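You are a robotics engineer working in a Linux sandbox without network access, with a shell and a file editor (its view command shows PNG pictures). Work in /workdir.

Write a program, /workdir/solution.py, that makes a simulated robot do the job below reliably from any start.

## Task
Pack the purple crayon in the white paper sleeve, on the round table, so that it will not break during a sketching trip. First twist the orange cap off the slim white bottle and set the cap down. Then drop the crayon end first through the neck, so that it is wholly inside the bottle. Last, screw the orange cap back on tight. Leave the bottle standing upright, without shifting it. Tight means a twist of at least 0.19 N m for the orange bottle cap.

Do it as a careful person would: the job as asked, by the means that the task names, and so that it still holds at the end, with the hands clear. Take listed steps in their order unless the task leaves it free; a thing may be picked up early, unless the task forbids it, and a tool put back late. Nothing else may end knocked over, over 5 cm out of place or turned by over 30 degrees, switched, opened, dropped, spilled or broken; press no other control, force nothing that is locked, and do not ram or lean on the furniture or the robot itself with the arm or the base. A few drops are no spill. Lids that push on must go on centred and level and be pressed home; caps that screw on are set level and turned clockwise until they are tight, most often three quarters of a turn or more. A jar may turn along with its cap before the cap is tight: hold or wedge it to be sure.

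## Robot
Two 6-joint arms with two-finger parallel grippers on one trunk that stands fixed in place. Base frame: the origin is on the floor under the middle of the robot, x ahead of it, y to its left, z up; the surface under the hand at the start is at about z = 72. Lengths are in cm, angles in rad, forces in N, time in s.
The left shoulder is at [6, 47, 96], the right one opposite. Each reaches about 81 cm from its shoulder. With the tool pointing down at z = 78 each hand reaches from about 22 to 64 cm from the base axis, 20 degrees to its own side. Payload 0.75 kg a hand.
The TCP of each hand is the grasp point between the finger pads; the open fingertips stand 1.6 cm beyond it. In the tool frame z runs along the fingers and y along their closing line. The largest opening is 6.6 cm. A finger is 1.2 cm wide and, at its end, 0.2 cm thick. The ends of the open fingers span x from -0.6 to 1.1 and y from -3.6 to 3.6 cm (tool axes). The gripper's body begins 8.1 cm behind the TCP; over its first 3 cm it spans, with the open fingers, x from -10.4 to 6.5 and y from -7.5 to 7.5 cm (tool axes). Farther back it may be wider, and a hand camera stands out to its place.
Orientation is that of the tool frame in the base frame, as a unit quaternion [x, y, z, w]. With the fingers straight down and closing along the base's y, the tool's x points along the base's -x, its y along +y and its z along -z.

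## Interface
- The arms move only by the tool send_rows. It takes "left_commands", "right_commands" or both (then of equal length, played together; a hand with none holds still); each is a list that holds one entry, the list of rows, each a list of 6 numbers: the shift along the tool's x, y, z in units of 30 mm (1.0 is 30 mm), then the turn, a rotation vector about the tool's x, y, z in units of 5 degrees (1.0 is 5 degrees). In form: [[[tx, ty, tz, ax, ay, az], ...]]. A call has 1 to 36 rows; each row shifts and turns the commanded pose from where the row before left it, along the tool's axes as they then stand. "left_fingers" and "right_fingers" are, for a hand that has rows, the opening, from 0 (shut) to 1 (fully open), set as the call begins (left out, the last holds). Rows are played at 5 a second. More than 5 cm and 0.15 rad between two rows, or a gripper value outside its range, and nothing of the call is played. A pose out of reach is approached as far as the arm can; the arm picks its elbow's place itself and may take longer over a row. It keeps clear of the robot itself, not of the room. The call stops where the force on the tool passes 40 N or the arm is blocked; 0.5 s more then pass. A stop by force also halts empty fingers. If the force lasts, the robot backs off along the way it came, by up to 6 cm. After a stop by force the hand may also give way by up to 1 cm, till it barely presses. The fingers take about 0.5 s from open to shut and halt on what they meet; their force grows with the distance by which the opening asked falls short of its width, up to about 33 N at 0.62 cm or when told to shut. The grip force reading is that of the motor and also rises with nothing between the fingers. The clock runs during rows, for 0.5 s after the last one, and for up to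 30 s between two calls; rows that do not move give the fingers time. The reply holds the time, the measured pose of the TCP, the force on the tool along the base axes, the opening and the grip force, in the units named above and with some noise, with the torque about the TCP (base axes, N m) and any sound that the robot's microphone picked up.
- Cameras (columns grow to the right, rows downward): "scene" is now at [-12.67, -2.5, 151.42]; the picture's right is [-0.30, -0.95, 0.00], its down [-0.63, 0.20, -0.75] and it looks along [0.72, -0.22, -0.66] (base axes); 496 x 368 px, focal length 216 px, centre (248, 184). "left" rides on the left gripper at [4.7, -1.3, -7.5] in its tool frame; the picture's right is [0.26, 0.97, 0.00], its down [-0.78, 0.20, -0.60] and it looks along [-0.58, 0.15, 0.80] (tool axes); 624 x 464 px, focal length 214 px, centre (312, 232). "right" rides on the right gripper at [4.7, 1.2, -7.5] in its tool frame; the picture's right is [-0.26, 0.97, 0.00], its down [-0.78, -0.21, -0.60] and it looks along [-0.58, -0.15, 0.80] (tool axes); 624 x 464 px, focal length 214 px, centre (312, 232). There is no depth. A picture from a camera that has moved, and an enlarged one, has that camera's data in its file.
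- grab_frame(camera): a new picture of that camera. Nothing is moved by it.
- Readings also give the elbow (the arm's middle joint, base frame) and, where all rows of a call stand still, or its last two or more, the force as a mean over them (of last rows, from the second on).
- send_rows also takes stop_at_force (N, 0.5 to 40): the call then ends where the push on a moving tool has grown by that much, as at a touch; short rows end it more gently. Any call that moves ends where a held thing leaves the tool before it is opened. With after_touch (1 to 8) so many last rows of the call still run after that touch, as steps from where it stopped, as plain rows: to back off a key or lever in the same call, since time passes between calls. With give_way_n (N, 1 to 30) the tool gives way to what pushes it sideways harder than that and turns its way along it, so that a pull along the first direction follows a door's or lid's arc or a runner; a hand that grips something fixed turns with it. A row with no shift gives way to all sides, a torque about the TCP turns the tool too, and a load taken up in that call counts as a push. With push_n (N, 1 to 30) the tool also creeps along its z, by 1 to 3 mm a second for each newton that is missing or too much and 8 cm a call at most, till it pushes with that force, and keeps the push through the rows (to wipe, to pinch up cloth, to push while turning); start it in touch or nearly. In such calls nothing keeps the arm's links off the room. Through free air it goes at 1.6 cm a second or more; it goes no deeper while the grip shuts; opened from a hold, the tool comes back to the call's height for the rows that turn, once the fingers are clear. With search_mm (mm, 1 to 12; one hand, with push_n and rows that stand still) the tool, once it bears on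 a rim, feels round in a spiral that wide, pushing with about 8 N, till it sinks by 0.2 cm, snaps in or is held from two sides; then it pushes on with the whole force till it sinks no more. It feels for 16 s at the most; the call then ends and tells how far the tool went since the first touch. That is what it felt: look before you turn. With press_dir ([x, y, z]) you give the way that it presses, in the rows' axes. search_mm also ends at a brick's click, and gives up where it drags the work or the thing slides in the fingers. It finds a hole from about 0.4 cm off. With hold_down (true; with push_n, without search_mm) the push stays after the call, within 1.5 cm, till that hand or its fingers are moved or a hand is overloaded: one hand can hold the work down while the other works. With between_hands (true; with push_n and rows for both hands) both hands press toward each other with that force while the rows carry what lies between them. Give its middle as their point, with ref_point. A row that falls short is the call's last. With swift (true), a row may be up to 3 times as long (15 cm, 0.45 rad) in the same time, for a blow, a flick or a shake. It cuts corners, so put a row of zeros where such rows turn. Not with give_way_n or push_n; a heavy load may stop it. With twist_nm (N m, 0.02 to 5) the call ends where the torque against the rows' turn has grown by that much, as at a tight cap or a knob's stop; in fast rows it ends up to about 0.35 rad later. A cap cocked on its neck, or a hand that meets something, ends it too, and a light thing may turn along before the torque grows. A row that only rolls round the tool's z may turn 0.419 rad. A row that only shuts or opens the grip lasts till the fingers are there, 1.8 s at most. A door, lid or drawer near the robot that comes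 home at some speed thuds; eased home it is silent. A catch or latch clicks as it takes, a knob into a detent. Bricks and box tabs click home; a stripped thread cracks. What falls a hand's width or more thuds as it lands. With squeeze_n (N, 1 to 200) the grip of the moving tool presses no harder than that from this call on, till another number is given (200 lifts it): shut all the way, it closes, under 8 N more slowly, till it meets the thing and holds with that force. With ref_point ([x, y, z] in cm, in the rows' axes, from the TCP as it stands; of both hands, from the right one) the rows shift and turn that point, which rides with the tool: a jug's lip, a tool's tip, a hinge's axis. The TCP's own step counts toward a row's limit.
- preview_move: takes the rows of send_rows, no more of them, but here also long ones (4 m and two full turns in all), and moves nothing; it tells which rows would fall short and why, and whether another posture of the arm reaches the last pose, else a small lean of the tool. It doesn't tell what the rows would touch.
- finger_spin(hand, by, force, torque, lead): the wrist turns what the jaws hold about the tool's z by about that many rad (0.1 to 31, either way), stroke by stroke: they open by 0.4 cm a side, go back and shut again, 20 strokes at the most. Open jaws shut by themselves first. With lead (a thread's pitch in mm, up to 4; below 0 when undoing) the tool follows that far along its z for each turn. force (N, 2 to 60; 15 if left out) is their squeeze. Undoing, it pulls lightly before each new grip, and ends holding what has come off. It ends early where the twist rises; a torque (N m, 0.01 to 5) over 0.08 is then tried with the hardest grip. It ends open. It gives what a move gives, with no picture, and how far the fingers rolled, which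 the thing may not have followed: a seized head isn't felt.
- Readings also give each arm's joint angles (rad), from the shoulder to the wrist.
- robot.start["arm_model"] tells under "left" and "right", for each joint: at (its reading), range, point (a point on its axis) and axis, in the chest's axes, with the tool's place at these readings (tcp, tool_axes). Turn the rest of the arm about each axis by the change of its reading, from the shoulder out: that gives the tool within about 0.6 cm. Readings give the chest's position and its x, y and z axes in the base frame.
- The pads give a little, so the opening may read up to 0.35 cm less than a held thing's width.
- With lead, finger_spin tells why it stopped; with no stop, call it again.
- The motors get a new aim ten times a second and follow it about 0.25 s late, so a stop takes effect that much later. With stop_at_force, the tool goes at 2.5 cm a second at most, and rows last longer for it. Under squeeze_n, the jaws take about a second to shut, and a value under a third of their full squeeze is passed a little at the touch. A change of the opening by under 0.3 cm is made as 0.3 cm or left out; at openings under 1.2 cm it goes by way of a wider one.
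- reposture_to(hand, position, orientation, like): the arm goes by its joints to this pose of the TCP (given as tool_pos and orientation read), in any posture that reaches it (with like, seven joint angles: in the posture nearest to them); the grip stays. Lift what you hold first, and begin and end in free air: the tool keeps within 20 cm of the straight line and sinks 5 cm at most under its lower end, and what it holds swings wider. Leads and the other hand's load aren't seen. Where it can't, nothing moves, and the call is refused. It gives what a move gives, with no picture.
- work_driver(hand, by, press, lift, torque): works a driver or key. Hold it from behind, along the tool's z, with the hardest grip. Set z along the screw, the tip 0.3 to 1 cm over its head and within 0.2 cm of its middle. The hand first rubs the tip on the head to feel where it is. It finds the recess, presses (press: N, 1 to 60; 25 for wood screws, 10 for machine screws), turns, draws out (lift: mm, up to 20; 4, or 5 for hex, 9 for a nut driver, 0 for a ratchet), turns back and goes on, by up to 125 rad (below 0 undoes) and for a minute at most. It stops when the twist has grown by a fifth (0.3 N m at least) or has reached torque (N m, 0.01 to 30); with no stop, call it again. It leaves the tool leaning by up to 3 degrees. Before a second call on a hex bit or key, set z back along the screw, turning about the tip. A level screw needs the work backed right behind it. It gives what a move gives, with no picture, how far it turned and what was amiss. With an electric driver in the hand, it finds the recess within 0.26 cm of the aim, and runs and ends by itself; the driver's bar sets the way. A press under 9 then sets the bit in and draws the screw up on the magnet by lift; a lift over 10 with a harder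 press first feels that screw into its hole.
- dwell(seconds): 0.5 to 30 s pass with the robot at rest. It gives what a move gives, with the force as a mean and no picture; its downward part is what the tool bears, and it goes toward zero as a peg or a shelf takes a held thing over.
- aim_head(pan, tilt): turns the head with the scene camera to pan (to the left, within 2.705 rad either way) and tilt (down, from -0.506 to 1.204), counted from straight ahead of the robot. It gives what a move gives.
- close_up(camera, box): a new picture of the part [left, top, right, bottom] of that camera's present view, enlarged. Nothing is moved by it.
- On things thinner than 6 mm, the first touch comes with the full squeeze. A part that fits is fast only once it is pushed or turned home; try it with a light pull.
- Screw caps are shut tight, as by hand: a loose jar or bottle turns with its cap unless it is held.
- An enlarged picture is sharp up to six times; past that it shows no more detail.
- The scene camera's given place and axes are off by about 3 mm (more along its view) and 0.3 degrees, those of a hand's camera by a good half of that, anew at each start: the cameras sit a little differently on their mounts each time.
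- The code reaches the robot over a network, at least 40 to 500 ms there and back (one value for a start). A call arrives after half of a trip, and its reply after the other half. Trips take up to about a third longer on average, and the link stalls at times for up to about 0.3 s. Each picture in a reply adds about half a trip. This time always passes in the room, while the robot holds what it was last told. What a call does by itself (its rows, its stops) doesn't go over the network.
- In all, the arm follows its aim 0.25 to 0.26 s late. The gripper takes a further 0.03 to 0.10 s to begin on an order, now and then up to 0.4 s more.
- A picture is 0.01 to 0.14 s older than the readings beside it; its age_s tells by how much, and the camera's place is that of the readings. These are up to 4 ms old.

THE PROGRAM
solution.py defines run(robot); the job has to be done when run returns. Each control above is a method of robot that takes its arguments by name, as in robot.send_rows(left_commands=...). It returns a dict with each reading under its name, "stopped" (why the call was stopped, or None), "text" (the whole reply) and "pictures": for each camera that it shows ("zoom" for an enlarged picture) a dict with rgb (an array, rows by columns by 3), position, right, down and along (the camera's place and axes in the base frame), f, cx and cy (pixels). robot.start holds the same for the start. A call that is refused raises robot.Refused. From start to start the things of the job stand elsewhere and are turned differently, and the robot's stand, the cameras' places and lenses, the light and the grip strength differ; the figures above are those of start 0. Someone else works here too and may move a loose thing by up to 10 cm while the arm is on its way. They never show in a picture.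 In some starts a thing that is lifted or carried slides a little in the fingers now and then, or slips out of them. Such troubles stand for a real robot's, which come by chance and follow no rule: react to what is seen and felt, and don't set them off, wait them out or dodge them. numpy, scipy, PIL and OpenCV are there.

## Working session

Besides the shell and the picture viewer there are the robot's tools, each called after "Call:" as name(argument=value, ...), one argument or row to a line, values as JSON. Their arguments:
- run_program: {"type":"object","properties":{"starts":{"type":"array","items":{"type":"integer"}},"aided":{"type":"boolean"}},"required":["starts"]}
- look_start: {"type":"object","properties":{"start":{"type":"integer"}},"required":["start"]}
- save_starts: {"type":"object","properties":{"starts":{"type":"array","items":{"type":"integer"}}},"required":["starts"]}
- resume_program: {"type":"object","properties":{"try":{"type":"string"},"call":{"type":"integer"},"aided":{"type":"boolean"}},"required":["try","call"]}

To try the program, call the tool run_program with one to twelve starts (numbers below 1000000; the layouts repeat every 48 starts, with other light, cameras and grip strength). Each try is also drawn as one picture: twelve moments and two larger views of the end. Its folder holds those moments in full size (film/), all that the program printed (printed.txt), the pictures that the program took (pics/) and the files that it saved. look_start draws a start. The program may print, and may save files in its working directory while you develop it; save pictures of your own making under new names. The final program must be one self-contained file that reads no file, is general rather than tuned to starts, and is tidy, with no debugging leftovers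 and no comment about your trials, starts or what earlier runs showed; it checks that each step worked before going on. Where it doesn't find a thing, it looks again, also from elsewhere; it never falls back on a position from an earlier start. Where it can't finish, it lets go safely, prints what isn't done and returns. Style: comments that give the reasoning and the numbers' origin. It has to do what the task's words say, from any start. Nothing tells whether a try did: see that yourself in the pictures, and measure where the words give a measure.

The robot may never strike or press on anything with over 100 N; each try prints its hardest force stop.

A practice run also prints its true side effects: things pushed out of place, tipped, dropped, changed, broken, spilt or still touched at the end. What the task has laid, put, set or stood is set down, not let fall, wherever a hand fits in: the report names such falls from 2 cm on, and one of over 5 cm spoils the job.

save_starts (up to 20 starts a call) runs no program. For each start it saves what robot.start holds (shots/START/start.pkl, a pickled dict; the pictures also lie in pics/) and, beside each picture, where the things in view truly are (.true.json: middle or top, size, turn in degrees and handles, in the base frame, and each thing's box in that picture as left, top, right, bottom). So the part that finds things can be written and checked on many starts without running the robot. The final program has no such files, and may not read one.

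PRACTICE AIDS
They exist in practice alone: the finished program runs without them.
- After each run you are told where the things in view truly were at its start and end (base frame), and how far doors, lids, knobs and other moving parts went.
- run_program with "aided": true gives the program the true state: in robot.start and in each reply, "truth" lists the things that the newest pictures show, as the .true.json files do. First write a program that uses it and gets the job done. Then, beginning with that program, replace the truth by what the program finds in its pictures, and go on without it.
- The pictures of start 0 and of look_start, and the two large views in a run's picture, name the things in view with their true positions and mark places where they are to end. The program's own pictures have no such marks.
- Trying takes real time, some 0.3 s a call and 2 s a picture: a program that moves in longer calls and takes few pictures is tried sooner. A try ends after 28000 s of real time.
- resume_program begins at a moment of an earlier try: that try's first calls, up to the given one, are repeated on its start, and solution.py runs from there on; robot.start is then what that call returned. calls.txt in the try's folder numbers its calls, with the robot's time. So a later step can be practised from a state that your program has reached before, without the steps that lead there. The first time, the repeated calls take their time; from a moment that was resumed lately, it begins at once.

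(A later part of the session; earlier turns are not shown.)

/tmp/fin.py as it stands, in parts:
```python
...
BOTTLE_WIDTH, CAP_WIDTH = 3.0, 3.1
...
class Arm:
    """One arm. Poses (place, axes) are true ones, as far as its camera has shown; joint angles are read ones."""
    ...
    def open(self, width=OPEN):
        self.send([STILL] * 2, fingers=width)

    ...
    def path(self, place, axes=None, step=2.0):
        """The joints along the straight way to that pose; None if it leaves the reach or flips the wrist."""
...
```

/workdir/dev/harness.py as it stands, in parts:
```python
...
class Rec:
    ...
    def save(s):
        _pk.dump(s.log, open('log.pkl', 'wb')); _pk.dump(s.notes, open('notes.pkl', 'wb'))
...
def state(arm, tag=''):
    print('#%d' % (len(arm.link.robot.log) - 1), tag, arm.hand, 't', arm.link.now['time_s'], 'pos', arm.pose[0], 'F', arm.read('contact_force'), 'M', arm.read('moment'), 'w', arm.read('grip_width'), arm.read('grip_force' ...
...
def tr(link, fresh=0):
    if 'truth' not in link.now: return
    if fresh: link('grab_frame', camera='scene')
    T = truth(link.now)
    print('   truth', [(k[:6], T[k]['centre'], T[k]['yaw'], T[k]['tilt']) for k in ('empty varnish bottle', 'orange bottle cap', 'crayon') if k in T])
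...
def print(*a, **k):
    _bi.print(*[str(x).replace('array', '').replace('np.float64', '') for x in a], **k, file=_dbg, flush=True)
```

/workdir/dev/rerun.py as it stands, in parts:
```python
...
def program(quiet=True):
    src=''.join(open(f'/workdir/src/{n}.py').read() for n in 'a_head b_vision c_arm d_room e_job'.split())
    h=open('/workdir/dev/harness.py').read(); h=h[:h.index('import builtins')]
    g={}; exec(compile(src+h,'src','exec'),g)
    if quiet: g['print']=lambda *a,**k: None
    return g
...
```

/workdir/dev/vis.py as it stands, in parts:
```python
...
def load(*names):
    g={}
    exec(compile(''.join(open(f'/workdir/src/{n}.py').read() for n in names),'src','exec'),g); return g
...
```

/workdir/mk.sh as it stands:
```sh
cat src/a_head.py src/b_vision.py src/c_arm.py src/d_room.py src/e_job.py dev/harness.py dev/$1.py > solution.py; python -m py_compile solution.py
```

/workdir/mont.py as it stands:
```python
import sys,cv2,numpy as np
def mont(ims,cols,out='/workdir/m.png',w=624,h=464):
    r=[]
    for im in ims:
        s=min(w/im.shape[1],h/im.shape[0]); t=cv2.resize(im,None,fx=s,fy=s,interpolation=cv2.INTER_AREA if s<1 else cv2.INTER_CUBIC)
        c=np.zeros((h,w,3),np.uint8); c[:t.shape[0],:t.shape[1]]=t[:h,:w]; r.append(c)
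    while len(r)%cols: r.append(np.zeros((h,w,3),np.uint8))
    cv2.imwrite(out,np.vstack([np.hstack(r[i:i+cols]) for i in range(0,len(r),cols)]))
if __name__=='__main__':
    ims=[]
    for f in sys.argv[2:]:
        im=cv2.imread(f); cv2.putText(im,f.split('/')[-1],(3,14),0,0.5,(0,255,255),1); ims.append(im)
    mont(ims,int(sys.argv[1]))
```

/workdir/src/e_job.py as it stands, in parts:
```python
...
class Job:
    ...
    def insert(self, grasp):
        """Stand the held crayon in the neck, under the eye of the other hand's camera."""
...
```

```bash
cd /workdir; cat dev/an43.py dev/an44.py; python dev/an43.py 2>&1 | head -60
```

```text
import glob,re
for d in sorted(glob.glob('runs/03*')+glob.glob('runs/04*')):
    L=open(d+'/dbg.txt').read().split('\n'); out=[]
    for i,l in enumerate(L[:-2]):
        m=re.match(r'#\d+ (hold|cap|broke|undone) ',l)
        if m and 'picked' not in l:
            t=re.search(r"'empty ', \[(.*?)\], (.*?), (\d+)",L[i+1])
            if t: out.append((m.group(1),[float(x) for x in t.group(1).split(',')],float(t.group(2))))
    j=[i for i,o in enumerate(out) if o[0]=='cap']
    if j and len(out)>j[0]+2:
        a,b,c=out[j[0]:j[0]+3]; w=lambda x:(x+180)%360-180
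        print(d[5:],'z',a[1][2],'turn',w(b[2]-a[2]),w(c[2]-b[2]),'shift %.1f'%((c[1][0]-a[1][0])**2+(c[1][1]-a[1][1])**2)**.5,end=' | ')
import glob,re,numpy as np
for d in sorted(glob.glob('runs/03*')+glob.glob('runs/04*')):
    T=open(d+'/dbg.txt').read()
    seats=[(np.array(a.split(),float),np.array(b.split(),float)) for a,b in re.findall(r'seat \d \[(.*?)\] \[(.*?)\]',T)]
    hands=[np.array(eval(b))-np.array(eval(a)) for a,b in re.findall(r'in hand (\[\[.*?\]\]) -> (\[\[.*?\]\])',T)]
    caps=re.findall(r"'orange', \[[^\]]*73\.\d\], [-\d.]+, (\d+)",T)
    print(d[5:].ljust(13),'cap',seats and (seats[0][0].round(1).tolist(),seats[0][1].tolist()),'crayon',[round(float(np.linalg.norm(h,axis=1).max()),1) for h in hands],set(caps))
030_start16 z 79.7 turn 8.0 0.0 shift 0.1 | 030_start4 z 79.8 turn 0.0 0.0 shift 0.1 | 031_start10 z 79.6 turn 0.0 0.0 shift 0.1 | 031_start13 z 79.6 turn 15.0 -1.0 shift 0.4 | 031_start17 z 79.7 turn 0.0 0.0 shift 0.1 | 031_start19 z 79.6 turn 1.0 0.0 shift 0.1 | 031_start20 z 79.7 turn 3.0 0.0 shift 0.1 | 031_start23 z 79.7 turn 7.0 0.0 shift 0.2 | 031_start24 z 79.9 turn 9.0 0.0 shift 0.3 | 031_start25 z 79.8 turn 12.0 0.0 shift 0.4 | 031_start26 z 79.6 turn 0.0 0.0 shift 0.4 | 031_start8 z 79.7 turn 7.0 0.0 shift 0.1 | 032_start23 z 79.8 turn 7.0 0.0 shift 0.2 | 032_start24 z 79.7 turn 4.0 0.0 shift 0.1 | 033_start27 z 79.9 turn 3.0 -1.0 shift 0.1 | 033_start28 z 79.8 turn 0.0 0.0 shift 0.3 | 033_start29 z 79.6 turn 8.0 0.0 shift 0.2 | 033_start30 z 79.8 turn 0.0 -1.0 shift 0.1 | 033_start31 z 79.7 turn 3.0 1.0 shift 0.2 | 033_start32 z 79.8 turn 1.0 0.0 shift 0.0 | 033_start33 z 79.7 turn 0.0 0.0 shift 0.1 | 033_start49 z 79.7 turn 0.0 0.0 shift 0.1 | 033_start51 z 79.7 turn 0.0 -1.0 shift 0.1 | 033_start54 z 79.9 turn 0.0 0.0 shift 0.1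 | 035_start27 z 79.9 turn 7.0 0.0 shift 0.2 | 035_start29 z 79.7 turn 9.0 0.0 shift 0.3 | 036_start1 z 79.6 turn 0.0 0.0 shift 0.2 | 036_start75 z 80.0 turn 5.0 0.0 shift 0.2 | 037_start0 z 79.6 turn 0.0 0.0 shift 0.0 | 037_start28 z 79.8 turn 0.0 0.0 shift 0.1 | 037_start31 z 79.6 turn 4.0 0.0 shift 0.1 | 037_start50 z 79.7 turn 7.0 0.0 shift 0.2 | 037_start53 z 79.7 turn 1.0 -1.0 shift 0.1 | 037_start55 z 79.6 turn 1.0 0.0 shift 0.0 | 037_start57 z 79.7 turn 0.0 0.0 shift 0.1 | 037_start59 z 79.8 turn 6.0 0.0 shift 0.2 | 038_start123 z 79.6 turn 5.0 0.0 shift 0.1 | 038_start53 z 79.7 turn 7.0 0.0 shift 0.2 | 039_start123 z 79.7 turn 7.0 0.0 shift 0.2 | 039_start54 z 79.7 turn 0.0 0.0 shift 0.1 | 039_start61 z 79.6 turn 0.0 0.0 shift 0.1 | 040_start123 z 80.0 turn 4.0 36.0 shift 1.2 | 040_start61 z 79.7 turn 1.0 0.0 shift 0.1 | 041_start1 z 79.7 turn 20.0 -1.0 shift 0.6 | 041_start11 z 79.7 turn 0.0 0.0 shift 0.1 | 041_start28 z 79.7 turn 0.0 0.0 shift 0.1 | 041_start5 z 79.8 turn 0.0 0.0 shift 0.1 | 041_start9 z 79.7 turn 3.0 0.0 shift 0.1 | 042_start48 z 79.6 turn 0.0 0.0 shift 0.1 | 042_start52 z 79.7 turn 1.0 0.0 shift 0.0 | 
```

```bash
cd /workdir; ls shots/0 shots/0/pics; cat dev/vis.py; cat > dev/an50.py <<'EOF'
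import sys; sys.path.insert(0,'/workdir/dev')
from rerun import *
import json,glob
g=program()
rows=[]
for s in range(34):
    st=pickle.load(open(f'/workdir/shots/{s}/start.pkl','rb'))
    T={}
    for f in glob.glob(f'/workdir/shots/{s}/pics/*.true.json'):
        j=json.load(open(f)); j=j if isinstance(j,list) else j.get('things',j)
        for x in j: T[x['name']]=x
    b=np.array(T['empty varnish bottle']['centre']); c=T.get('crayon')
    d=sorted(np.hypot(b[0]-6,b[1]-y) for y in (47,-47))
    rows.append((d[1],d[0],s,b[:2],c and c['centre'][:2],c and c['yaw']))
for r in sorted(rows,key=lambda r:r[0]): print('%.1f %.1f'%r[:2],*r[2:])
print(st['arm_model']['left']['range'])
EOF
python dev/an50.py
```

```text
shots/0:
pics
start.pkl

shots/0/pics:
000_left.json
000_left.png
000_left.true.json
000_right.json
000_right.png
000_right.true.json
000_scene.json
000_scene.png
000_scene.true.json
import sys,pickle,numpy as np,cv2
sys.path.insert(0,'/workdir')
from mont import mont
np.set_printoptions(suppress=True,precision=3,linewidth=200)
def load(*names):
    g={}
    exec(compile(''.join(open(f'/workdir/src/{n}.py').read() for n in names),'src','exec'),g); return g
def draw(view,r,txt=''):
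    im=np.ascontiguousarray(view.rgb[:,:,::-1].astype(np.uint8))
    if r is not None:
        uv,n,off,w,good=r.dbg[:5]
        for u,nn,o,ww,g in zip(uv,n,off,w,good):
            cv2.circle(im,tuple(((u+(nn*o if g else 0))*16).astype(int)),16,(0,255,0) if g else (0,0,255),-1,cv2.LINE_AA,4)
    cv2.putText(im,txt,(3,14),0,0.5,(0,255,255),1)
    return im
def pics(run):
    return [(tag,c,p,r) for name,tag,k,r in pickle.load(open(f'/workdir/runs/{run}/log.pkl','rb')) for c,p in r.get('pictures',{}).items()]

class R0:
    Refused=RuntimeError
def replay(run,g):
    log=pickle.load(open(f'/workdir/runs/{run}/log.pkl','rb'))
    rb=R0(); rb.start=log[0][3]; link=g['Link'](rb); arms={h:g['Arm'](link,h) for h in ('left','right')}
    def it():
        for i,(name,_,k,r) in enumerate(log[1:],1):
            link.now.update({a:c for a,c in r.items() if c is not None})
            yield i,name,k,r
    return link,arms,{t['name']:t for t in rb.start.get('truth',[])},it()
61.9 51.6 12 [37.6 -6.2] [51.1, -4.6] -75.0
62.3 49.9 5 [36.3 -7.4] [49.4, 8.6] -103.0
63.1 56.2 11 [42.6 -4.4] [41.4, 9.0] -36.0
63.3 57.8 32 [44.1 -3.5] [37.6, -6.8] -48.0
63.8 45.8 22 [ 33.7 -10.5] [43.7, -0.8] 30.0
65.5 63.9 33 [50.4 -1.1] [40.5, 9.3] -130.0
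66.5 54.2 15 [43.6  7.9] [35.6, 19.9] 107.0
67.8 50.7 13 [ 41.5 -10.8] [48.8, 3.0] -17.0
68.7 63.5 31 [52.4 -3.6] [30.6, 8.4] 43.0
69.2 53.1 17 [ 44.5 -10.5] [32.9, -6.2] -58.0
69.7 43.9 10 [ 36.7 -15.6] [49.6, 2.8] -30.0
69.9 43.3 19 [ 36.3 -16. ] [45.2, 4.0] -52.0
70.9 40.5 29 [ 34.2 -18. ] [28.9, -3.2] 75.0
70.9 45.5 9 [ 39.  -15.7] [31.5, 7.2] -150.0
71.2 44.7 1 [ 38.5 -16.3] [53.0, -12.5] -70.0
72.3 40.0 28 [ 34.9 -19.3] [31.7, -5.0] 64.0
73.2 63.3 6 [55.2 -7.2] [52.0, -0.9] 68.0
74.2 42.7 4 [ 38.8 -19.6] [40.7, 4.8] -97.0
75.6 62.2 20 [55.9 -9.8] [36.1, -5.4] -148.0
76.3 51.6 21 [ 47.9 -16.8] [56.6, -4.6] -154.0
76.3 59.4 0 [ 54.2 -12.2] [39.4, 1.5] 23.0
76.9 57.6 7 [ 53.1 -13.8] [42.0, -12.4] -130.0
77.5 42.6 25 [ 40.7 -22.3] [44.1, -4.0] 51.0
77.6 45.9 24 [ 43.7 -20.8] [42.6, 10.4] 154.0
77.8 53.4 26 [ 50.2 -17. ] [36.4, -11.0] 130.0
78.1 43.0 2 [ 41.4 -22.6] [36.6, 10.5] 81.0
78.1 61.2 23 [ 56.6 -12.5] [38.1, 7.1] -179.0
78.4 57.1 8 [ 53.5 -15.4] [45.2, 15.4] -115.0
79.2 51.5 27 [ 49.4 -19.2] [52.5, 5.3] -77.0
81.0 47.1 14 [ 46.6 -23.1] [42.9, -9.3] -17.0
84.5 45.7 16 [ 47.  -26.9] [40.4, 5.2] -135.0
85.6 62.0 30 [ 61.1 -18.5] [42.9, 10.1] -142.0
87.6 55.1 18 [ 56.4 -24.7] [50.2, 5.9] 136.0
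89.5 56.9 3 [ 58.6 -25.4] [49.1, 6.8] -151.0
[[-3.05433, 3.05433], [-1.81514, 1.22173], [0.0, 0.0], [0.03491, 3.10669], [-3.05433, 3.05433], [-1.8326, 2.19911], [-3.05433, 3.05433]]
```

```bash
cd /workdir; grep -A1 -E "^#[0-9]+ (hold|cap|broke|undone|lifted) |^#[0-9]+  (left|right)" runs/040_start123/dbg.txt | cut -c1-210 | head -40; echo; for d in runs/03[1-9]* runs/04*; do echo -n "$(basename $d) "; grep -E "^#[0-9]+ (broke|undone|lifted) " $d/dbg.txt | head -3 | sed -E 's/^#[0-9]+ ([a-z]+) .*F \[(.*)\] M \[.*, .*, (.*)\] w ([0-9.]+) ([0-9.]+).*/\1 F=\2 Mz=\3 g=\5 |/' | tr '\n' ' '; echo; done
```

```text
#107 hold right t 160.9 pos [ 49.   -19.44  81.44] F [-3.8, -2.6, 4.9] M [-0.15, 0.32, 0.0] w 2.79 32.7 q [0.546, 0.597, 0.0, 2.157, 0.061, -0.757, -0.021]
   truth [('empty ', [49.5, -19.3, 79.7], -1.0, 1), ('orange', [49.5, -19.4, 86.8], -1.0, 1), ('crayon', [51.7, 2.5, 72.4], -10.0, 53)]
--
#129 hold left t 195.3 pos [ 47.46 -13.45  82.03] F [-12.2, 16.7, 8.2] M [-0.02, 0.06, 0.03] w 2.73 33.1 q [0.977, 1.15, 0.0, 1.08, -0.052, -0.517, -0.033]
   truth [('empty ', [47.7, -13.2, 80.0], 5.0, 1), ('orange', [47.6, -13.2, 87.1], 5.0, 1), ('crayon', [51.7, 2.5, 72.4], -10.0, 53)]
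--
#136 cap right t 205.0 pos [ 47.5  -13.28  87.98] F [3.4, 2.7, -0.1] M [0.16, 0.13, 0.0] w 2.92 32.6 q [0.661, 0.71, 0.0, 1.094, 0.051, 1.321, 2.8]
   truth [('empty ', [47.8, -13.2, 80.0], 5.0, 1), ('orange', [47.7, -13.2, 87.0], 5.0, 1), ('crayon', [51.7, 2.5, 72.4], -10.0, 53)]
#141 broke right t 212.0 pos [ 47.17 -13.28  87.7 ] F [-14.8, -9.2, -7.4] M [0.44, -0.36, -0.1] w 2.92 33.4 q [0.663, 0.71, 0.0, 1.105, 0.058, 1.319, 2.204]
   truth [('empty ', [47.5, -13.2, 79.6], 9.0, 1), ('orange', [47.4, -13.2, 86.8], 39.0, 1), ('crayon', [51.7, 2.5, 72.4], -10.0, 53)]
#147 undone right t 227.1 pos [ 46.9  -12.74  88.21] F [2.9, 6.9, 0.6] M [-0.11, 0.37, -0.01] w 2.98 33.1 q [0.672, 0.709, 0.0, 1.089, 0.063, 1.333, -2.801]
   truth [('empty ', [47.1, -12.2, 79.6], 45.0, 3), ('orange', [47.3, -12.5, 87.0], 110.0, 1), ('crayon', [51.7, 2.5, 72.4], -10.0, 53)]
#149 lifted right t 229.3 pos [ 46.86 -12.83  89.28] F [5.6, 4.3, -1.0] M [-0.17, 0.28, -0.01] w 2.98 33.0 q [0.672, 0.698, 0.0, 1.07, 0.061, 1.365, -2.801]
#149  left t 229.3 pos [ 47.52 -13.4   81.63] F [0.9, -0.9, 1.3] M [-0.01, -0.03, 0.04] w 2.47 33.0 q [0.976, 1.161, 0.0, 1.073, -0.052, -0.52, -0.037]
   truth [('empty ', [47.1, -12.2, 79.6], 45.0, 3), ('orange', [47.3, -12.6, 88.1], 110.0, 1), ('crayon', [51.7, 2.5, 72.4], -10.0, 53)]
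--
#222 hold left t 335.7 pos [ 46.65 -12.26  81.6 ] F [-9.6, 14.3, 7.5] M [0.07, 0.01, 0.04] w 2.72 32.7 q [0.977, 1.114, 0.0, 1.176, -0.051, -0.571, -0.035]
   truth [('empty ', [46.9, -12.0, 79.5], 45.0, 1), ('orange', [37.5, -26.4, 73.2], 104.0, 0), ('crayon', [46.8, -12.2, 77.0], 81.0, 94)]
--
#229 cap picked right t 345.4 pos [ 37.2  -26.61  74.13] F [0.3, 0.4, 0.2] M [-0.08, 0.09, 0.03] w 2.98 33.1 q [0.553, 0.536, 0.0, 2.004, 0.065, 0.6, -2.808]
   truth [('empty ', [46.9, -12.1, 79.6], 45.0, 1), ('orange', [37.5, -26.4, 73.2], 104.0, 0), ('crayon', [46.8, -12.3, 77.1], 80.0, 94)]
--
#280 hold right t 424.4 pos [ 46.55 -12.07  81.36] F [-5.9, -4.3, 5.2] M [-0.21, 0.27, -0.05] w 2.81 33.3 q [0.686, 0.634, 0.0, 2.059, 0.052, -0.691, -0.014]
   truth [('empty ', [47.0, -11.9, 79.6], 42.0, 1), ('orange', [47.1, -12.1, 86.7], -157.0, 1), ('crayon', [46.9, -12.1, 77.1], 90.0, 93)]

031_start10 broke F=-5.8, -4.9, 0.5 Mz=-0.03 g=33.3 | undone F=-4.9, -5.1, -0.4 Mz=-0.01 g=32.8 | lifted F=-5.1, -5.9, -5.2 Mz=0.04 g=33.2 | 
031_start13 broke F=-5.4, -1.6, -0.7 Mz=-0.14 g=33.7 | undone F=-12.1, -11.5, -0.8 Mz=-0.01 g=33.2 | lifted F=1.9, 3.1, -2.1 Mz=-0.01 g=33.0 | 
031_start17 broke F=-12.1, -10.1, -0.8 Mz=-0.02 g=33.8 | undone F=-4.6, -4.5, -0.8 Mz=-0.06 g=32.4 | lifted F=-7.9, -7.3, -5.6 Mz=0.07 g=33.0 | 
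031_start19 broke F=-7.3, -7.2, -1.7 Mz=-0.03 g=32.8 | undone F=4.5, 5.1, -1.6 Mz=-0.03 g=33.1 | lifted F=5.5, 4.9, -0.3 Mz=-0.03 g=32.5 | 
031_start20 broke F=-23.7, -18.4, -2.8 Mz=-0.09 g=33.2 | undone F=8.6, 6.6, 2.2 Mz=-0.04 g=32.8 | lifted F=8.3, 7.3, 0.7 Mz=0.05 g=32.8 | 
031_start23 broke F=-21.1, -16.3, -1.0 Mz=-0.1 g=33.0 | undone F=7.9, 7.0, 2.6 Mz=-0.06 g=32.7 | lifted F=-5.9, -5.1, -4.0 Mz=0.01 g=33.5 | 
031_start24 broke F=-6.3, -4.0, 0.1 Mz=-0.12 g=33.1 | undone F=-6.1, -5.0, -2.3 Mz=0.01 g=32.7 | lifted F=5.0, 4.7, -0.2 Mz=-0.01 g=33.0 | 
031_start25 broke F=-0.7, 2.9, -0.4 Mz=-0.1 g=31.1 | undone F=1.5, 2.9, 0.8 Mz=-0.1 g=29.9 | lifted F=1.9, 3.4, -2.0 Mz=0.04 g=30.1 | 
031_start26 broke F=-5.7, -3.3, -0.7 Mz=-0.06 g=33.5 | undone F=-6.3, -5.4, 0.1 Mz=-0.06 g=33.9 | lifted F=-9.4, -7.5, -5.2 Mz=0.03 g=32.7 | 
031_start8 broke F=-14.7, -11.2, -1.0 Mz=-0.09 g=33.2 | undone F=-3.4, -1.6, -0.1 Mz=-0.01 g=32.4 | lifted F=3.8, 2.8, -3.4 Mz=0.0 g=32.5 | 
032_start23 broke F=-12.9, -10.6, -2.6 Mz=-0.12 g=32.9 | undone F=7.8, 5.9, 1.4 Mz=-0.05 g=33.3 | lifted F=1.5, 1.2, -1.8 Mz=0.02 g=32.4 | 
032_start24 broke F=-5.8, -3.1, -0.3 Mz=-0.02 g=33.1 | undone F=1.8, 1.5, 0.0 Mz=-0.06 g=32.8 | lifted F=-5.1, -4.3, -4.7 Mz=-0.01 g=32.9 | 
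033_start27 broke F=-8.2, -5.0, -1.2 Mz=-0.04 g=32.8 | undone F=-7.3, -4.7, -0.1 Mz=-0.09 g=33.2 | lifted F=-3.0, -2.2, -3.2 Mz=-0.02 g=33.0 | 
033_start28 broke F=-3.1, -3.1, -0.3 Mz=-0.04 g=32.7 | undone F=3.6, 4.9, 0.5 Mz=0.01 g=33.3 | lifted F=-8.5, -8.7, -1.3 Mz=0.06 g=32.9 | 
033_start29 broke F=-2.5, 0.6, -6.4 Mz=-0.04 g=29.6 | undone F=0.7, 1.3, -1.9 Mz=0.02 g=29.4 | lifted F=-3.5, -2.2, -2.1 Mz=0.03 g=28.5 | 
033_start30 broke F=-17.3, -15.0, -0.1 Mz=-0.04 g=33.2 | undone F=4.0, 2.8, 0.9 Mz=-0.05 g=32.3 | lifted F=-9.2, -8.5, -4.1 Mz=-0.03 g=31.8 | 
033_start31 broke F=-17.4, -13.3, -0.2 Mz=-0.03 g=33.3 | undone F=1.4, 0.7, 0.6 Mz=0.0 g=32.9 | lifted F=-1.3, -1.3, -2.7 Mz=-0.05 g=32.5 | 
033_start32 broke F=-13.3, -12.7, -0.1 Mz=0.02 g=33.3 | undone F=3.7, 3.7, 0.7 Mz=-0.04 g=32.6 | lifted F=-0.7, -0.9, -3.7 Mz=-0.03 g=32.9 | 
033_start33 broke F=-19.6, -21.2, -2.1 Mz=-0.07 g=29.9 | undone F=-7.5, -6.7, -0.5 Mz=-0.01 g=29.8 | lifted F=-3.3, -3.2, -1.9 Mz=-0.02 g=29.7 | 
033_start49 broke F=-4.9, -4.3, 0.6 Mz=0.01 g=33.4 | undone F=-5.0, -3.0, -3.9 Mz=0.0 g=33.7 | lifted F=-3.7, -1.3, -3.7 Mz=0.01 g=33.7 | 
033_start51 broke F=-2.6, -2.6, -0.4 Mz=-0.07 g=32.5 | undone F=-6.0, -5.3, -0.1 Mz=-0.08 g=32.9 | lifted F=7.1, 6.1, -0.5 Mz=-0.02 g=32.6 | 
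033_start54 broke F=-7.2, -9.5, -0.5 Mz=-0.06 g=32.8 | undone F=-4.7, -5.3, -1.3 Mz=-0.04 g=33.7 | lifted F=-1.4, -2.6, -2.8 Mz=0.0 g=33.0 | 
034_start31 
035_start27 broke F=-9.2, -5.0, -0.9 Mz=-0.09 g=33.6 | undone F=-1.9, -1.8, -0.1 Mz=-0.08 g=33.2 | lifted F=-8.2, -6.6, -4.9 Mz=-0.02 g=33.5 | 
035_start29 broke F=-3.2, -4.0, 0.7 Mz=-0.06 g=29.3 | undone F=-7.2, -6.6, -1.3 Mz=0.01 g=29.2 | lifted F=-1.4, -0.6, -1.4 Mz=0.0 g=29.0 | 
036_start1 broke F=-6.4, -5.1, 0.1 Mz=0.01 g=29.1 | undone F=0.4, 1.7, 0.1 Mz=0.05 g=28.0 | lifted F=-3.8, -6.0, -5.5 Mz=0.04 g=29.1 | 
036_start75 broke F=-10.6, -6.4, -3.3 Mz=-0.06 g=29.3 | undone F=-6.6, -4.5, -3.2 Mz=-0.04 g=28.6 | lifted F=-2.0, -2.8, -3.8 Mz=0.0 g=29.2 | 
037_start0 broke F=-20.7, -17.1, -2.8 Mz=-0.09 g=32.8 | undone F=7.0, 6.5, 0.6 Mz=-0.03 g=33.3 | lifted F=18.4, 15.8, 1.2 Mz=0.01 g=33.1 | 
037_start28 broke F=1.0, 3.0, -0.5 Mz=0.01 g=33.1 | undone F=3.2, 3.1, 0.8 Mz=0.01 g=32.8 | lifted F=-3.9, -3.6, -3.1 Mz=0.01 g=33.1 | 
037_start31 broke F=-19.7, -17.1, -0.7 Mz=-0.03 g=32.5 | undone F=-11.6, -10.7, -3.1 Mz=-0.02 g=32.9 | lifted F=-1.6, -1.2, -4.1 Mz=-0.02 g=33.2 | 
037_start50 broke F=-5.4, -4.0, 0.1 Mz=-0.12 g=33.2 | undone F=-6.1, -3.3, -5.0 Mz=0.02 g=33.8 | lifted F=-5.6, -4.3, -4.0 Mz=-0.03 g=33.1 | 
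037_start53 broke F=-6.6, -8.0, -0.6 Mz=-0.05 g=32.8 | undone F=1.3, 1.0, 0.6 Mz=-0.05 g=33.6 | lifted F=3.1, 3.8, -2.0 Mz=0.04 g=33.3 | 
037_start55 broke F=-19.6, -22.1, -1.7 Mz=-0.06 g=32.9 | undone F=-11.6, -13.2, -2.7 Mz=0.01 g=33.2 | lifted F=-3.6, -3.6, -2.6 Mz=0.04 g=33.2 | 
037_start57 broke F=-5.9, -4.5, -0.3 Mz=0.0 g=32.4 | undone F=-0.3, -0.2, -0.1 Mz=-0.08 g=33.4 | lifted F=-1.2, -2.1, -3.5 Mz=0.01 g=33.2 | 
037_start59 broke F=-18.4, -19.4, -2.0 Mz=-0.13 g=31.8 | undone F=5.3, 7.4, 1.5 Mz=-0.04 g=33.2 | lifted F=12.8, 14.8, 2.6 Mz=0.02 g=33.3 | 
038_start123 broke F=-17.8, -14.0, -1.5 Mz=-0.15 g=32.9 | undone F=12.6, 8.8, 1.8 Mz=-0.04 g=33.2 | lifted F=4.1, 3.8, -1.8 Mz=-0.01 g=32.7 | 
038_start53 broke F=-5.1, -5.1, -0.3 Mz=-0.09 g=32.7 | undone F=4.0, 4.8, -0.5 Mz=0.0 g=33.3 | lifted F=6.7, 8.0, 1.2 Mz=0.03 g=32.9 | 
039_start123 broke F=-13.7, -10.7, 0.0 Mz=-0.1 g=32.4 | undone F=-6.9, -4.6, -2.6 Mz=-0.06 g=32.6 | lifted F=1.4, -0.3, -1.8 Mz=-0.01 g=33.1 | 
039_start54 broke F=-11.9, -13.2, -0.3 Mz=-0.02 g=33.6 | undone F=-7.6, -7.5, -1.4 Mz=-0.03 g=33.5 | lifted F=2.5, 3.6, 0.0 Mz=-0.01 g=32.5 | 
039_start61 broke F=-13.6, -14.0, -0.6 Mz=-0.02 g=32.8 | undone F=6.5, 7.0, 3.2 Mz=0.03 g=33.0 | lifted F=12.7, 12.4, 0.2 Mz=0.02 g=33.6 | 
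040_start123 broke F=-14.8, -9.2, -7.4 Mz=-0.1 g=33.4 | undone F=2.9, 6.9, 0.6 Mz=-0.01 g=33.1 | lifted F=5.6, 4.3, -1.0 Mz=-0.01 g=33.0 | 
040_start61 broke F=-5.7, -4.2, -0.6 Mz=-0.02 g=32.6 | undone F=0.6, 1.5, -0.2 Mz=-0.03 g=32.8 | lifted F=7.0, 5.4, -0.4 Mz=-0.02 g=33.9 | 
041_start1 broke F=-5.2, -1.3, 0.4 Mz=-0.25 g=28.9 | undone F=-4.2, -1.7, -4.3 Mz=0.0 g=28.8 | lifted F=1.9, 4.8, -2.1 Mz=0.0 g=28.8 | 
041_start11 broke F=-20.5, -25.3, -4.3 Mz=-0.07 g=32.5 | undone F=14.4, 17.3, 2.1 Mz=-0.05 g=33.6 | lifted F=-9.3, -11.8, -5.2 Mz=0.0 g=33.0 | 
041_start28 broke F=-1.2, 0.1, -0.7 Mz=-0.01 g=33.3 | undone F=4.7, 5.2, -0.4 Mz=-0.01 g=32.8 | lifted F=-2.9, -2.9, -0.9 Mz=-0.05 g=33.3 | 
041_start5 broke F=-5.4, -5.0, -0.6 Mz=-0.08 g=29.3 | undone F=0.1, 0.2, -0.3 Mz=-0.1 g=28.7 | lifted F=-7.0, -7.7, -5.3 Mz=-0.01 g=29.1 | 
041_start9 broke F=-5.4, -4.2, -0.6 Mz=0.0 g=32.4 | undone F=0.1, -0.2, 0.4 Mz=-0.05 g=33.1 | lifted F=-5.1, -5.3, -5.0 Mz=0.0 g=33.1 | 
042_start48 broke F=-15.4, -16.3, -0.2 Mz=-0.1 g=32.9 | undone F=-3.1, -3.4, -1.4 Mz=-0.09 g=33.6 | lifted F=15.4, 15.4, 1.6 Mz=0.0 g=33.4 | 
042_start52 broke F=-8.1, -7.1, -0.7 Mz=-0.11 g=33.0 | undone F=-6.7, -5.6, 0.6 Mz=0.04 g=32.6 | lifted F=6.9, 6.5, 0.2 Mz=0.03 g=32.7 | 
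```

```bash
cd /workdir; cat > dev/weak.py <<'EOF'
_grip = Arm.grip; _n = [0]
def _g(self, squeeze, width, spare=0.25):
    if width == BOTTLE_WIDTH and _n[0] == 0:
        _n[0] = 1
        squeeze = 12 if self.link.robot.start['left_tool_pos'][2] * 100 % 2 < 1 else 18
        print('WEAK', squeeze)
    return _grip(self, squeeze, width, spare)
Arm.grip = _g
_roll = Arm.roll
def _r(self, *a, **k):
    _roll(self, *a, **k)
    if self.link.now['time_s'] < 140: state(self, 'roll'); tr(self.link, 1)
Arm.roll = _r
_run = run
def run(robot):
    robot=Rec(robot)
    try: _run(robot)
    finally: robot.save()
EOF
sh mk.sh weak
```

```text
(no output)
```

Call:
run_program(
  starts=[13,17],
  aided=true,
)

```text
start 13: the program ran to its end; ended at 369 s after 226 calls; force stops 0; side effects: none; picture: runs/043_start13/film.png
truly, at the start (base frame, cm): empty varnish bottle middle [41.5, -10.8, 79.5], turned -142.0 degrees; crayon middle [48.8, 3.0, 72.4], turned -17.0 degrees; orange bottle cap middle [41.5, -10.8, 86.6], turned -142.0 degrees
truly, at the end (base frame, cm): empty varnish bottle middle [41.7, -10.7, 79.5], turned -52.0 degrees; crayon middle [41.7, -10.5, 77.0], turned -81.0 degrees; white bottle cap middle [33.5, -43.6, 73.1], turned -135.0 degrees; orange bottle cap middle [41.7, -10.7, 86.6], turned 72.0 degrees; water tub middle [43.3, -62.5, 78.2], turned -153.0 degrees

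start 17: the program ran to its end; ended at 170 s after 239 calls; force stops 0; side effects: varnish bottle tipped; varnish bottle was pushed out of place; picture: runs/043_start17/film.png
truly, at the start (base frame, cm): empty varnish bottle middle [44.5, -10.5, 79.5], turned -29.0 degrees; crayon middle [32.9, -6.2, 72.4], turned -58.0 degrees; orange bottle cap middle [44.5, -10.5, 86.6], turned -29.0 degrees; narrow white paintbrush middle [58.6, 7.6, 79.2], turned -157.0 degrees; wide orange flat paintbrush middle [61.9, 14.6, 83.9], turned -107.0 degrees; white bottle cap middle [26.4, -43.6, 73.1], turned -135.0 degrees; black round paintbrush middle [63.5, 4.9, 84.4], turned -153.0 degrees; capped round paintbrush middle [64.9, 6.4, 85.7], turned -147.0 degrees; dark flat paintbrush middle [63.4, 13.2, 83.5], turned -115.0 degrees; wide white paintbrush middle [61.6, 7.6, 79.3], turned -138.0 degrees; fine round paintbrush middle [63.8, 6.0, 83.2], turned -130.0 degrees; small dark flat paintbrush middle [62.9, 12.4, 81.7], turned -114.0 degrees; medium flat paintbrush middle [63.7, 11.4, 82.1], turned -99.0 degrees; brown round paintbrush middle [64.2, 6.4, 82.8], turned -130.0 degrees; orange round paintbrush middle [65.0, 8.5, 84.0], turned -142.0 degrees; red brush pot middle [59.7, 9.0, 77.0], turned -135.0 degrees
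truly, at the end (base frame, cm): empty varnish bottle middle [42.7, -10.9, 73.5], turned 25.0 degrees; crayon middle [32.9, -6.2, 72.4], turned -58.0 degrees; white bottle cap middle [26.4, -43.6, 73.1], turned -135.0 degrees; water tub middle [36.2, -62.5, 78.2], turned -153.0 degrees; orange bottle cap middle [45.7, -17.3, 73.5], turned 25.0 degrees; paint tube middle [51.1, -52.1, 72.7], turned 130.0 degrees
truly, parts that move: charcoal box tray slides from 0 (shut) to 82 (open) mm: 0 at the start, 0 to 0 on the way, 0 at the end
```

```bash
cd /workdir; for r in 043_start13 043_start17; do echo == $r; grep -v "sight\|travel\|locate\|settle" runs/$r/dbg.txt | sed -E "s/\('crayon.*//; s/ q \[.*, ([-0-9.]+)\]/ q6 \1/" | cut -c1-170 | head -48; done
```

```text
== 043_start13
WEAK 18
#46 hold left t 69.2 pos [ 41.64 -10.9   81.51] F [-3.5, 8.0, 5.2] M [0.4, 0.2, -0.05] w 2.72 15.6 q6 0.021
   truth [('empty ', [41.5, -10.9, 79.6], -142.0, 0), ('orange', [41.5, -10.9, 86.7], -142.0, 0), 
  see (([ 0.02, -0.07,  0.15]), ([-0., -0.]), ([0.95, 0.52]))
  see (([ 0.09, -0.04, -0.03]), ([-0.3,  0.1]), ([0.89, 0.59]))
#54 cap right t 82.2 pos [ 41.73 -10.9   87.38] F [9.6, 10.1, 1.1] M [-0.18, 0.36, 0.0] w 2.93 32.9 q6 2.801
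   truth [('empty ', [41.5, -10.9, 79.6], -142.0, 0), ('orange', [41.6, -10.9, 86.7], -142.0, 0), 
#56 roll right t 85.1 pos [ 41.62 -10.54  87.26] F [-5.1, -2.6, 2.3] M [0.05, -0.06, -0.17] w 2.93 33.1 q6 2.615
   truth [('empty ', [41.5, -10.6, 79.5], -131.0, 0), ('orange', [41.5, -10.6, 86.6], -131.0, 0), 
#58 roll right t 87.6 pos [ 41.5  -10.41  87.24] F [-0.9, 1.8, 6.0] M [-0.1, 0.31, -0.28] w 2.93 32.9 q6 2.423
   truth [('empty ', [41.4, -10.4, 79.5], -120.0, 0), ('orange', [41.4, -10.4, 86.6], -120.0, 0), 
#60 roll right t 90.6 pos [ 41.55 -10.44  87.24] F [-1.9, 1.6, 5.0] M [0.04, -0.06, -0.22] w 2.93 32.6 q6 2.208
   truth [('empty ', [41.5, -10.5, 79.5], -108.0, 0), ('orange', [41.4, -10.5, 86.6], -108.0, 0), 
#62 broke right t 92.3 pos [ 41.36 -10.58  87.28] F [-8.1, -4.7, -0.3] M [0.57, -0.28, -0.29] w 2.93 32.9 q6 2.208
   truth [('empty ', [41.2, -10.7, 79.5], -108.0, 0), ('orange', [41.2, -10.6, 86.6], -108.0, 1), 
#64 roll right t 98.3 pos [ 41.22 -10.46  87.56] F [-7.9, -4.2, 0.0] M [0.36, -0.05, -0.12] w 2.93 32.4 q6 -2.793
   truth [('empty ', [41.1, -10.4, 79.5], -53.0, 1), ('orange', [41.0, -10.5, 86.9], 179.0, 1), 
#67 roll right t 103.1 pos [ 41.61 -10.91  87.6 ] F [-2.4, -1.8, -1.5] M [0.33, -0.15, -0.03] w 4.54 0.0 q6 -0.009
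   truth [('empty ', [41.1, -10.4, 79.5], -53.0, 1), ('orange', [41.0, -10.5, 86.9], 179.0, 1), 
#70 roll right t 109.7 pos [ 41.35 -10.59  87.7 ] F [-5.4, -3.1, -0.2] M [0.35, -0.19, -0.06] w 2.94 33.2 q6 -2.805
   truth [('empty ', [41.1, -10.4, 79.5], -53.0, 2), ('orange', [41.2, -10.5, 87.0], -21.0, 2), 
#71 undone right t 109.7 pos [ 41.35 -10.59  87.7 ] F [-5.4, -3.1, -0.2] M [0.35, -0.19, -0.06] w 2.94 33.2 q6 -2.805
   truth [('empty ', [41.1, -10.4, 79.5], -53.0, 2), ('orange', [41.2, -10.5, 87.0], -21.0, 2), 
#73 lifted right t 113.0 pos [ 41.2  -10.69  88.34] F [-5.5, -5.3, -4.0] M [0.01, -0.18, -0.02] w 2.94 32.7 q6 -2.801
#73  left t 113.0 pos [ 41.58 -11.04  81.45] F [0.2, -1.7, -0.1] M [0.04, 0.01, -0.02] w 2.54 16.5 q6 0.021
   truth [('empty ', [41.1, -10.4, 79.5], -53.0, 2), ('orange', [41.1, -10.7, 87.6], -21.0, 2), 
    sink [0.21 0.02 0.43] [-0.7, -0.7, 2.8]
    sink [0.3  0.1  0.82] [-4.6, -3.2, 8.5]
   truth [('empty ', [41.0, -10.2, 79.5], -53.0, 0), ('orange', [49.3, -24.2, 73.2], -40.0, 0), 
== done take the cap off and set it down
grasp left 0.125 22 1 5.785959273605235
    sink [ 0.05 -0.    0.32] [2.7, -2.2, 1.3]
    sink [ 0.16 -0.1   0.71] [-3.9, 5.2, 4.6]
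#105 crayon left t 169.2 pos [47.62  3.34 73.49] F [-6.6, 9.2, 3.9] M [0.04, -0.09, -0.1] w 0.73 8.1 q6 -2.33
   truth [('empty ', [41.0, -10.2, 79.5], -53.0, 0), ('orange', [49.3, -24.2, 73.2], -40.0, 0), 
   refused [-1.05  0.55  1.38 -0.7   0.17  1.95] [-1.21  0.44  1.46 -1.73 -0.55  1.52]
   refused [-1.05  0.55  1.38 -0.7   0.17  1.95] [-1.13  0.5   1.42 -1.22 -0.19  1.73]
  watch (([ 0.05,  0.14, -0.03]), ([1.  , 0.83]))
    held [ 0.   -0.12  0.  ] [0.68 0.5  0.75]
  watch (([0.21, 0.09, 0.04]), ([1.  , 0.86]))
    held [ 0.   -0.12  0.  ] [0.87 0.32 1.  ]
  in hand [[-3.51, 0.0, -0.14], [4.99, 0.0, 3.37]] -> [[-3.37, -0.14, -0.31], [4.96, -0.09, 3.27]] mid [-0.24  0.02  9.38] lean [ 1.2 -0.7]
   truth [('empty ', [41.0, -10.2, 79.5], -53.0, 0), ('orange', [49.3, -24.2, 73.2], -40.0, 0), 
  watch (([0.23, 0.09, 0.03]), ([1.  , 0.72]))
    held [0.   0.12 0.  ] [0.94 0.63 0.79]
  watch (([ 0.02,  0.14, -0.04]), ([1.  , 0.78]))
    held [0.15 0.12 0.  ] [0.85 0.64 1.  ]
  in hand [[-3.37, -0.14, -0.31], [4.96, -0.09, 3.27]] -> [[-3.42, -0.12, -0.28], [4.87, -0.06, 3.3]] mid [ 0.   -0.08  5.65] lean [ 0.1 -0.1]
== 043_start17
WEAK 18
#46 hold left t 58.9 pos [ 45.03 -10.77  81.66] F [-5.9, 9.0, 7.2] M [0.31, 0.19, 0.01] w 2.65 16.0 q6 -0.009
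   truth [('empty ', [44.6, -10.6, 79.7], -29.0, 1), ('orange', [44.6, -10.5, 86.8], -29.0, 1), 
  see (([0.43, 0.33, 0.38]), ([-0.3, -0.4]), ([0.91, 0.  ]))
  see (([ 0.08, -0.17,  0.  ]), ([0. , 0.8]), ([0.82, 0.54]))
#53 cap right t 68.5 pos [ 45.5  -10.42  87.88] F [-9.2, -9.0, -0.5] M [0.19, -0.18, -0.03] w 2.98 32.7 q6 2.8
   truth [('empty ', [44.6, -10.6, 79.7], -29.0, 1), ('orange', [44.7, -10.5, 86.8], -29.0, 1), 
#55 roll right t 71.8 pos [ 45.49 -10.09  87.67] F [7.7, 10.1, 6.9] M [-0.09, 0.29, -0.32] w 2.98 32.6 q6 2.621
   truth [('empty ', [44.7, -10.2, 79.5], -19.0, 0), ('orange', [44.7, -10.2, 86.6], -19.0, 0), 
#57 roll right t 73.9 pos [ 45.49 -10.15  87.65] F [15.6, 17.2, 9.6] M [0.04, 0.47, -0.36] w 2.98 32.8 q6 2.428
   truth [('empty ', [44.7, -10.2, 79.5], -8.0, 0), ('orange', [44.7, -10.2, 86.6], -8.0, 0), 
#59 roll right t 76.4 pos [ 45.27 -10.03  87.69] F [-11.3, -8.0, 0.7] M [0.41, -0.21, -0.26] w 2.98 33.4 q6 2.22
   truth [('empty ', [44.5, -10.1, 79.5], 4.0, 0), ('orange', [44.5, -10.1, 86.6], 4.0, 0), 
#61 broke right t 77.6 pos [ 45.13 -10.22  87.88] F [-16.3, -14.7, 0.1] M [0.49, -0.26, -0.05] w 2.98 32.4 q6 2.211
   truth [('empty ', [44.4, -10.5, 79.8], 5.0, 1), ('orange', [44.5, -10.4, 86.9], 5.0, 1), 
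#63 roll right t 83.3 pos [44.96 -9.81 88.06] F [-6.6, 0.0, -3.1] M [0.49, -0.19, -0.34] w 3.03 32.4 q6 -2.779
   truth [('empty ', [43.5, -9.5, 79.9], -85.0, 6), ('orange', [44.1, -9.9, 87.0], -74.0, 6), 
#66 roll right t 87.4 pos [ 45.39 -10.42  88.14] F [1.3, 2.2, 0.7] M [-0.21, 0.01, 0.1] w 4.54 0.0 q6 -0.01
   truth [('empty ', [44.1, -9.1, 79.8], -84.0, 6), ('orange', [44.5, -9.6, 86.9], -74.0, 6), 
  #70 send_rows stopped in row 14 (right hand): the held thing left the tool; the commanded pose is now the measured one ['stopped in row 14 (right hand): the held thing 
uncap: the right arm was stopped: stopped in row 14 (right hand): the held thing left the tool; the commanded pose is now the measured one
  #74 send_rows None ['heard: thud']
uncap: the bottle is not to be seen standing on the table
uncap: the bottle is not to be seen standing on the table
uncap: the bottle is not to be seen standing on the table
uncap: the bottle is not to be seen standing on the table
put_back: the bottle is not to be seen standing on the table
put_back: the bottle is not to be seen standing on the table
put_back: the bottle is not to be seen standing on the table
put_back: the bottle is not to be seen standing on the table
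put_back: the bottle is not to be seen standing on the table
Not done: take the cap off and set it down; drop the crayon in; screw the cap on tight; leave the bottle standing in its place
```

```bash
cd /workdir; cat > dev/an51.py <<'EOF'
import pickle,glob,numpy as np,re
for d in sorted(glob.glob('runs/03[1-9]*')+glob.glob('runs/04*')):
    try: log=pickle.load(open(d+'/log.pkl','rb'))
    except Exception: continue
    out=[]
    for name,_,k,r in log[1:]:
        if name!='send_rows': continue
        for h in ('left','right'):
            rows=k.get(h+'_commands')
            if rows and rows[0][0][:2]==[0,0] and rows[0][0][5]<-0.5 and rows[0][0][3]==0:
                tot=np.radians(5*sum(x[5] for x in rows[0]))
                if r[h+'_grip_width']<3.3 and len(out)<5: out.append('%.1f:%.2f'%(tot,r[h+'_moment'][2]))
    print(d[5:].ljust(14),*out)
EOF
python dev/an51.py
```

```text
031_start10    -0.2:-0.33 -0.2:-0.22 -0.2:-0.11 -5.0:-0.01 -2.8:-0.01
031_start13    -0.2:-0.32 -0.2:-0.29 -0.2:-0.24 -5.0:-0.02 -2.8:-0.01
031_start17    -0.2:-0.35 -0.2:-0.24 -0.2:-0.11 -5.0:-0.07 -2.8:-0.06
031_start19    -0.2:-0.43 -0.2:-0.15 -0.2:0.01 -5.0:-0.05 -2.8:-0.03
031_start20    -0.2:-0.29 -0.2:-0.28 -0.2:-0.14 -5.0:-0.01 -2.8:-0.04
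031_start23    -0.2:-0.42 -0.2:-0.34 -0.2:-0.11 -5.0:-0.02 -2.8:-0.06
031_start24    -0.2:-0.38 -0.2:-0.29 -0.2:-0.20 -5.0:0.03 -2.8:0.01
031_start25    -0.2:-0.31 -0.2:-0.35 -0.2:-0.18 -5.0:-0.11 -2.8:-0.10
031_start26    -0.2:-0.42 -0.2:-0.20 -0.2:-0.11 -5.0:-0.05 -2.8:-0.06
031_start8     -0.2:-0.43 -0.2:-0.26 -0.2:-0.09 -5.0:-0.03 -2.8:-0.01
032_start23    -0.2:-0.31 -0.2:-0.29 -0.2:-0.14 -5.0:0.02 -2.8:-0.05
032_start24    -0.2:-0.47 -0.2:-0.27 -0.2:-0.15 -5.0:-0.01 -2.8:-0.06
033_start27    -0.2:-0.38 -0.2:-0.24 -0.2:-0.06 -5.0:-0.04 -2.8:-0.09
033_start28    -0.2:-0.32 -0.2:-0.17 -0.2:-0.11 -5.0:-0.05 -2.8:0.01
033_start29    -0.2:-0.48 -0.2:-0.35 -0.2:-0.14 -5.0:0.02 -2.8:0.02
033_start30    -0.2:-0.42 -0.2:-0.28 -0.2:-0.09 -5.0:-0.06 -2.8:-0.05
033_start31    -0.2:-0.45 -0.2:-0.24 -0.2:-0.09 -5.0:0.00 -2.8:0.00
033_start32    -0.2:-0.36 -0.2:-0.17 -0.2:-0.06 -5.0:-0.03 -2.8:-0.04
033_start33    -0.2:-0.38 -0.2:-0.17 -0.2:-0.07 -5.0:0.00 -2.8:-0.01
033_start49    -0.2:-0.36 -0.2:-0.22 -0.2:-0.05 -5.0:0.01 -2.8:0.00
033_start51    -0.2:-0.41 -0.2:-0.20 -0.2:-0.07 -5.0:-0.02 -2.8:-0.08
033_start54    -0.2:-0.36 -0.2:-0.24 -0.2:-0.10 -5.0:-0.02 -2.8:-0.04
035_start27    -0.2:-0.35 -0.2:-0.26 -0.2:-0.12 -5.0:-0.03 -2.8:-0.08
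035_start29    -0.2:-0.37 -0.2:-0.29 -0.2:-0.32 -5.0:-0.08 -2.8:0.01
036_start1     -0.2:-0.37 -0.2:-0.18 -0.2:-0.11 -5.0:-0.02 -2.8:0.05
036_start75    -0.2:-0.43 -0.2:-0.32 -0.2:-0.09 -5.0:0.02 -2.8:-0.04
037_start0     -0.2:-0.38 -0.2:-0.17 -0.2:-0.11 -5.0:-0.05 -2.8:-0.03
037_start28    -0.2:-0.33 -0.2:-0.26 -0.2:-0.18 -5.0:-0.06 -2.8:0.01
037_start31    -0.2:-0.38 -0.2:-0.27 -0.2:-0.15 -5.0:0.00 -2.8:-0.02
037_start50    -0.2:-0.41 -0.2:-0.32 -0.2:-0.17 -5.0:0.01 -2.8:0.02
037_start53    -0.2:-0.38 -0.2:-0.22 -0.2:-0.09 -5.0:-0.02 -2.8:-0.05
037_start55    -0.2:-0.38 -0.2:-0.18 -0.2:-0.06 -5.0:-0.04 -2.8:0.01
037_start57    -0.2:-0.44 -0.2:-0.30 -0.2:-0.07 -5.0:-0.12 -2.8:-0.08
037_start59    -0.2:-0.39 -0.2:-0.29 -0.2:-0.12 -5.0:-0.04 -2.8:-0.04
038_start123   -0.2:-0.40 -0.2:-0.25 -0.2:-0.07 -5.0:-0.06 -2.8:-0.04
038_start53    -0.2:-0.40 -0.2:-0.37 -0.2:-0.16 -5.0:-0.09 -2.8:0.00
039_start123   -0.2:-0.41 -0.2:-0.26 -0.2:-0.12 -5.0:-0.06 -2.8:-0.06
039_start54    -0.2:-0.33 -0.2:-0.23 -0.2:-0.11 -5.0:-0.01 -2.8:-0.03
039_start61    -0.2:-0.36 -0.2:-0.16 -0.2:-0.02 -5.0:0.02 -2.8:0.03
040_start123   -0.2:-0.42 -0.2:-0.25 -0.2:-0.08 -5.0:-0.02 -2.8:-0.01
040_start61    -0.2:-0.39 -0.2:-0.16 -0.2:-0.05 -5.0:-0.04 -2.8:-0.03
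041_start1     -0.2:-0.36 -0.2:-0.38 -0.2:-0.28 -5.0:-0.01 -2.8:0.00
041_start11    -0.2:-0.35 -0.2:-0.16 -0.2:-0.09 -5.0:-0.09 -2.8:-0.05
041_start28    -0.2:-0.44 -0.2:-0.26 -0.2:-0.16 -5.0:-0.05 -2.8:-0.01
041_start5     -0.2:-0.37 -0.2:-0.19 -0.2:-0.06 -5.0:-0.03 -2.8:-0.10
041_start9     -0.2:-0.49 -0.2:-0.33 -0.2:-0.12 -5.0:-0.07 -2.8:-0.05
042_start48    -0.2:-0.38 -0.2:-0.22 -0.2:-0.09 -5.0:-0.02 -2.8:-0.09
042_start52    -0.2:-0.43 -0.2:-0.27 -0.2:-0.16 -5.0:0.01 -2.8:0.04
043_start13    -0.2:-0.17 -0.2:-0.28 -0.2:-0.22 -5.0:-0.12 -2.8:-0.06
043_start17    -0.2:-0.32 -0.2:-0.36 -0.2:-0.26 -5.0:-0.34 -2.8:-0.04
```

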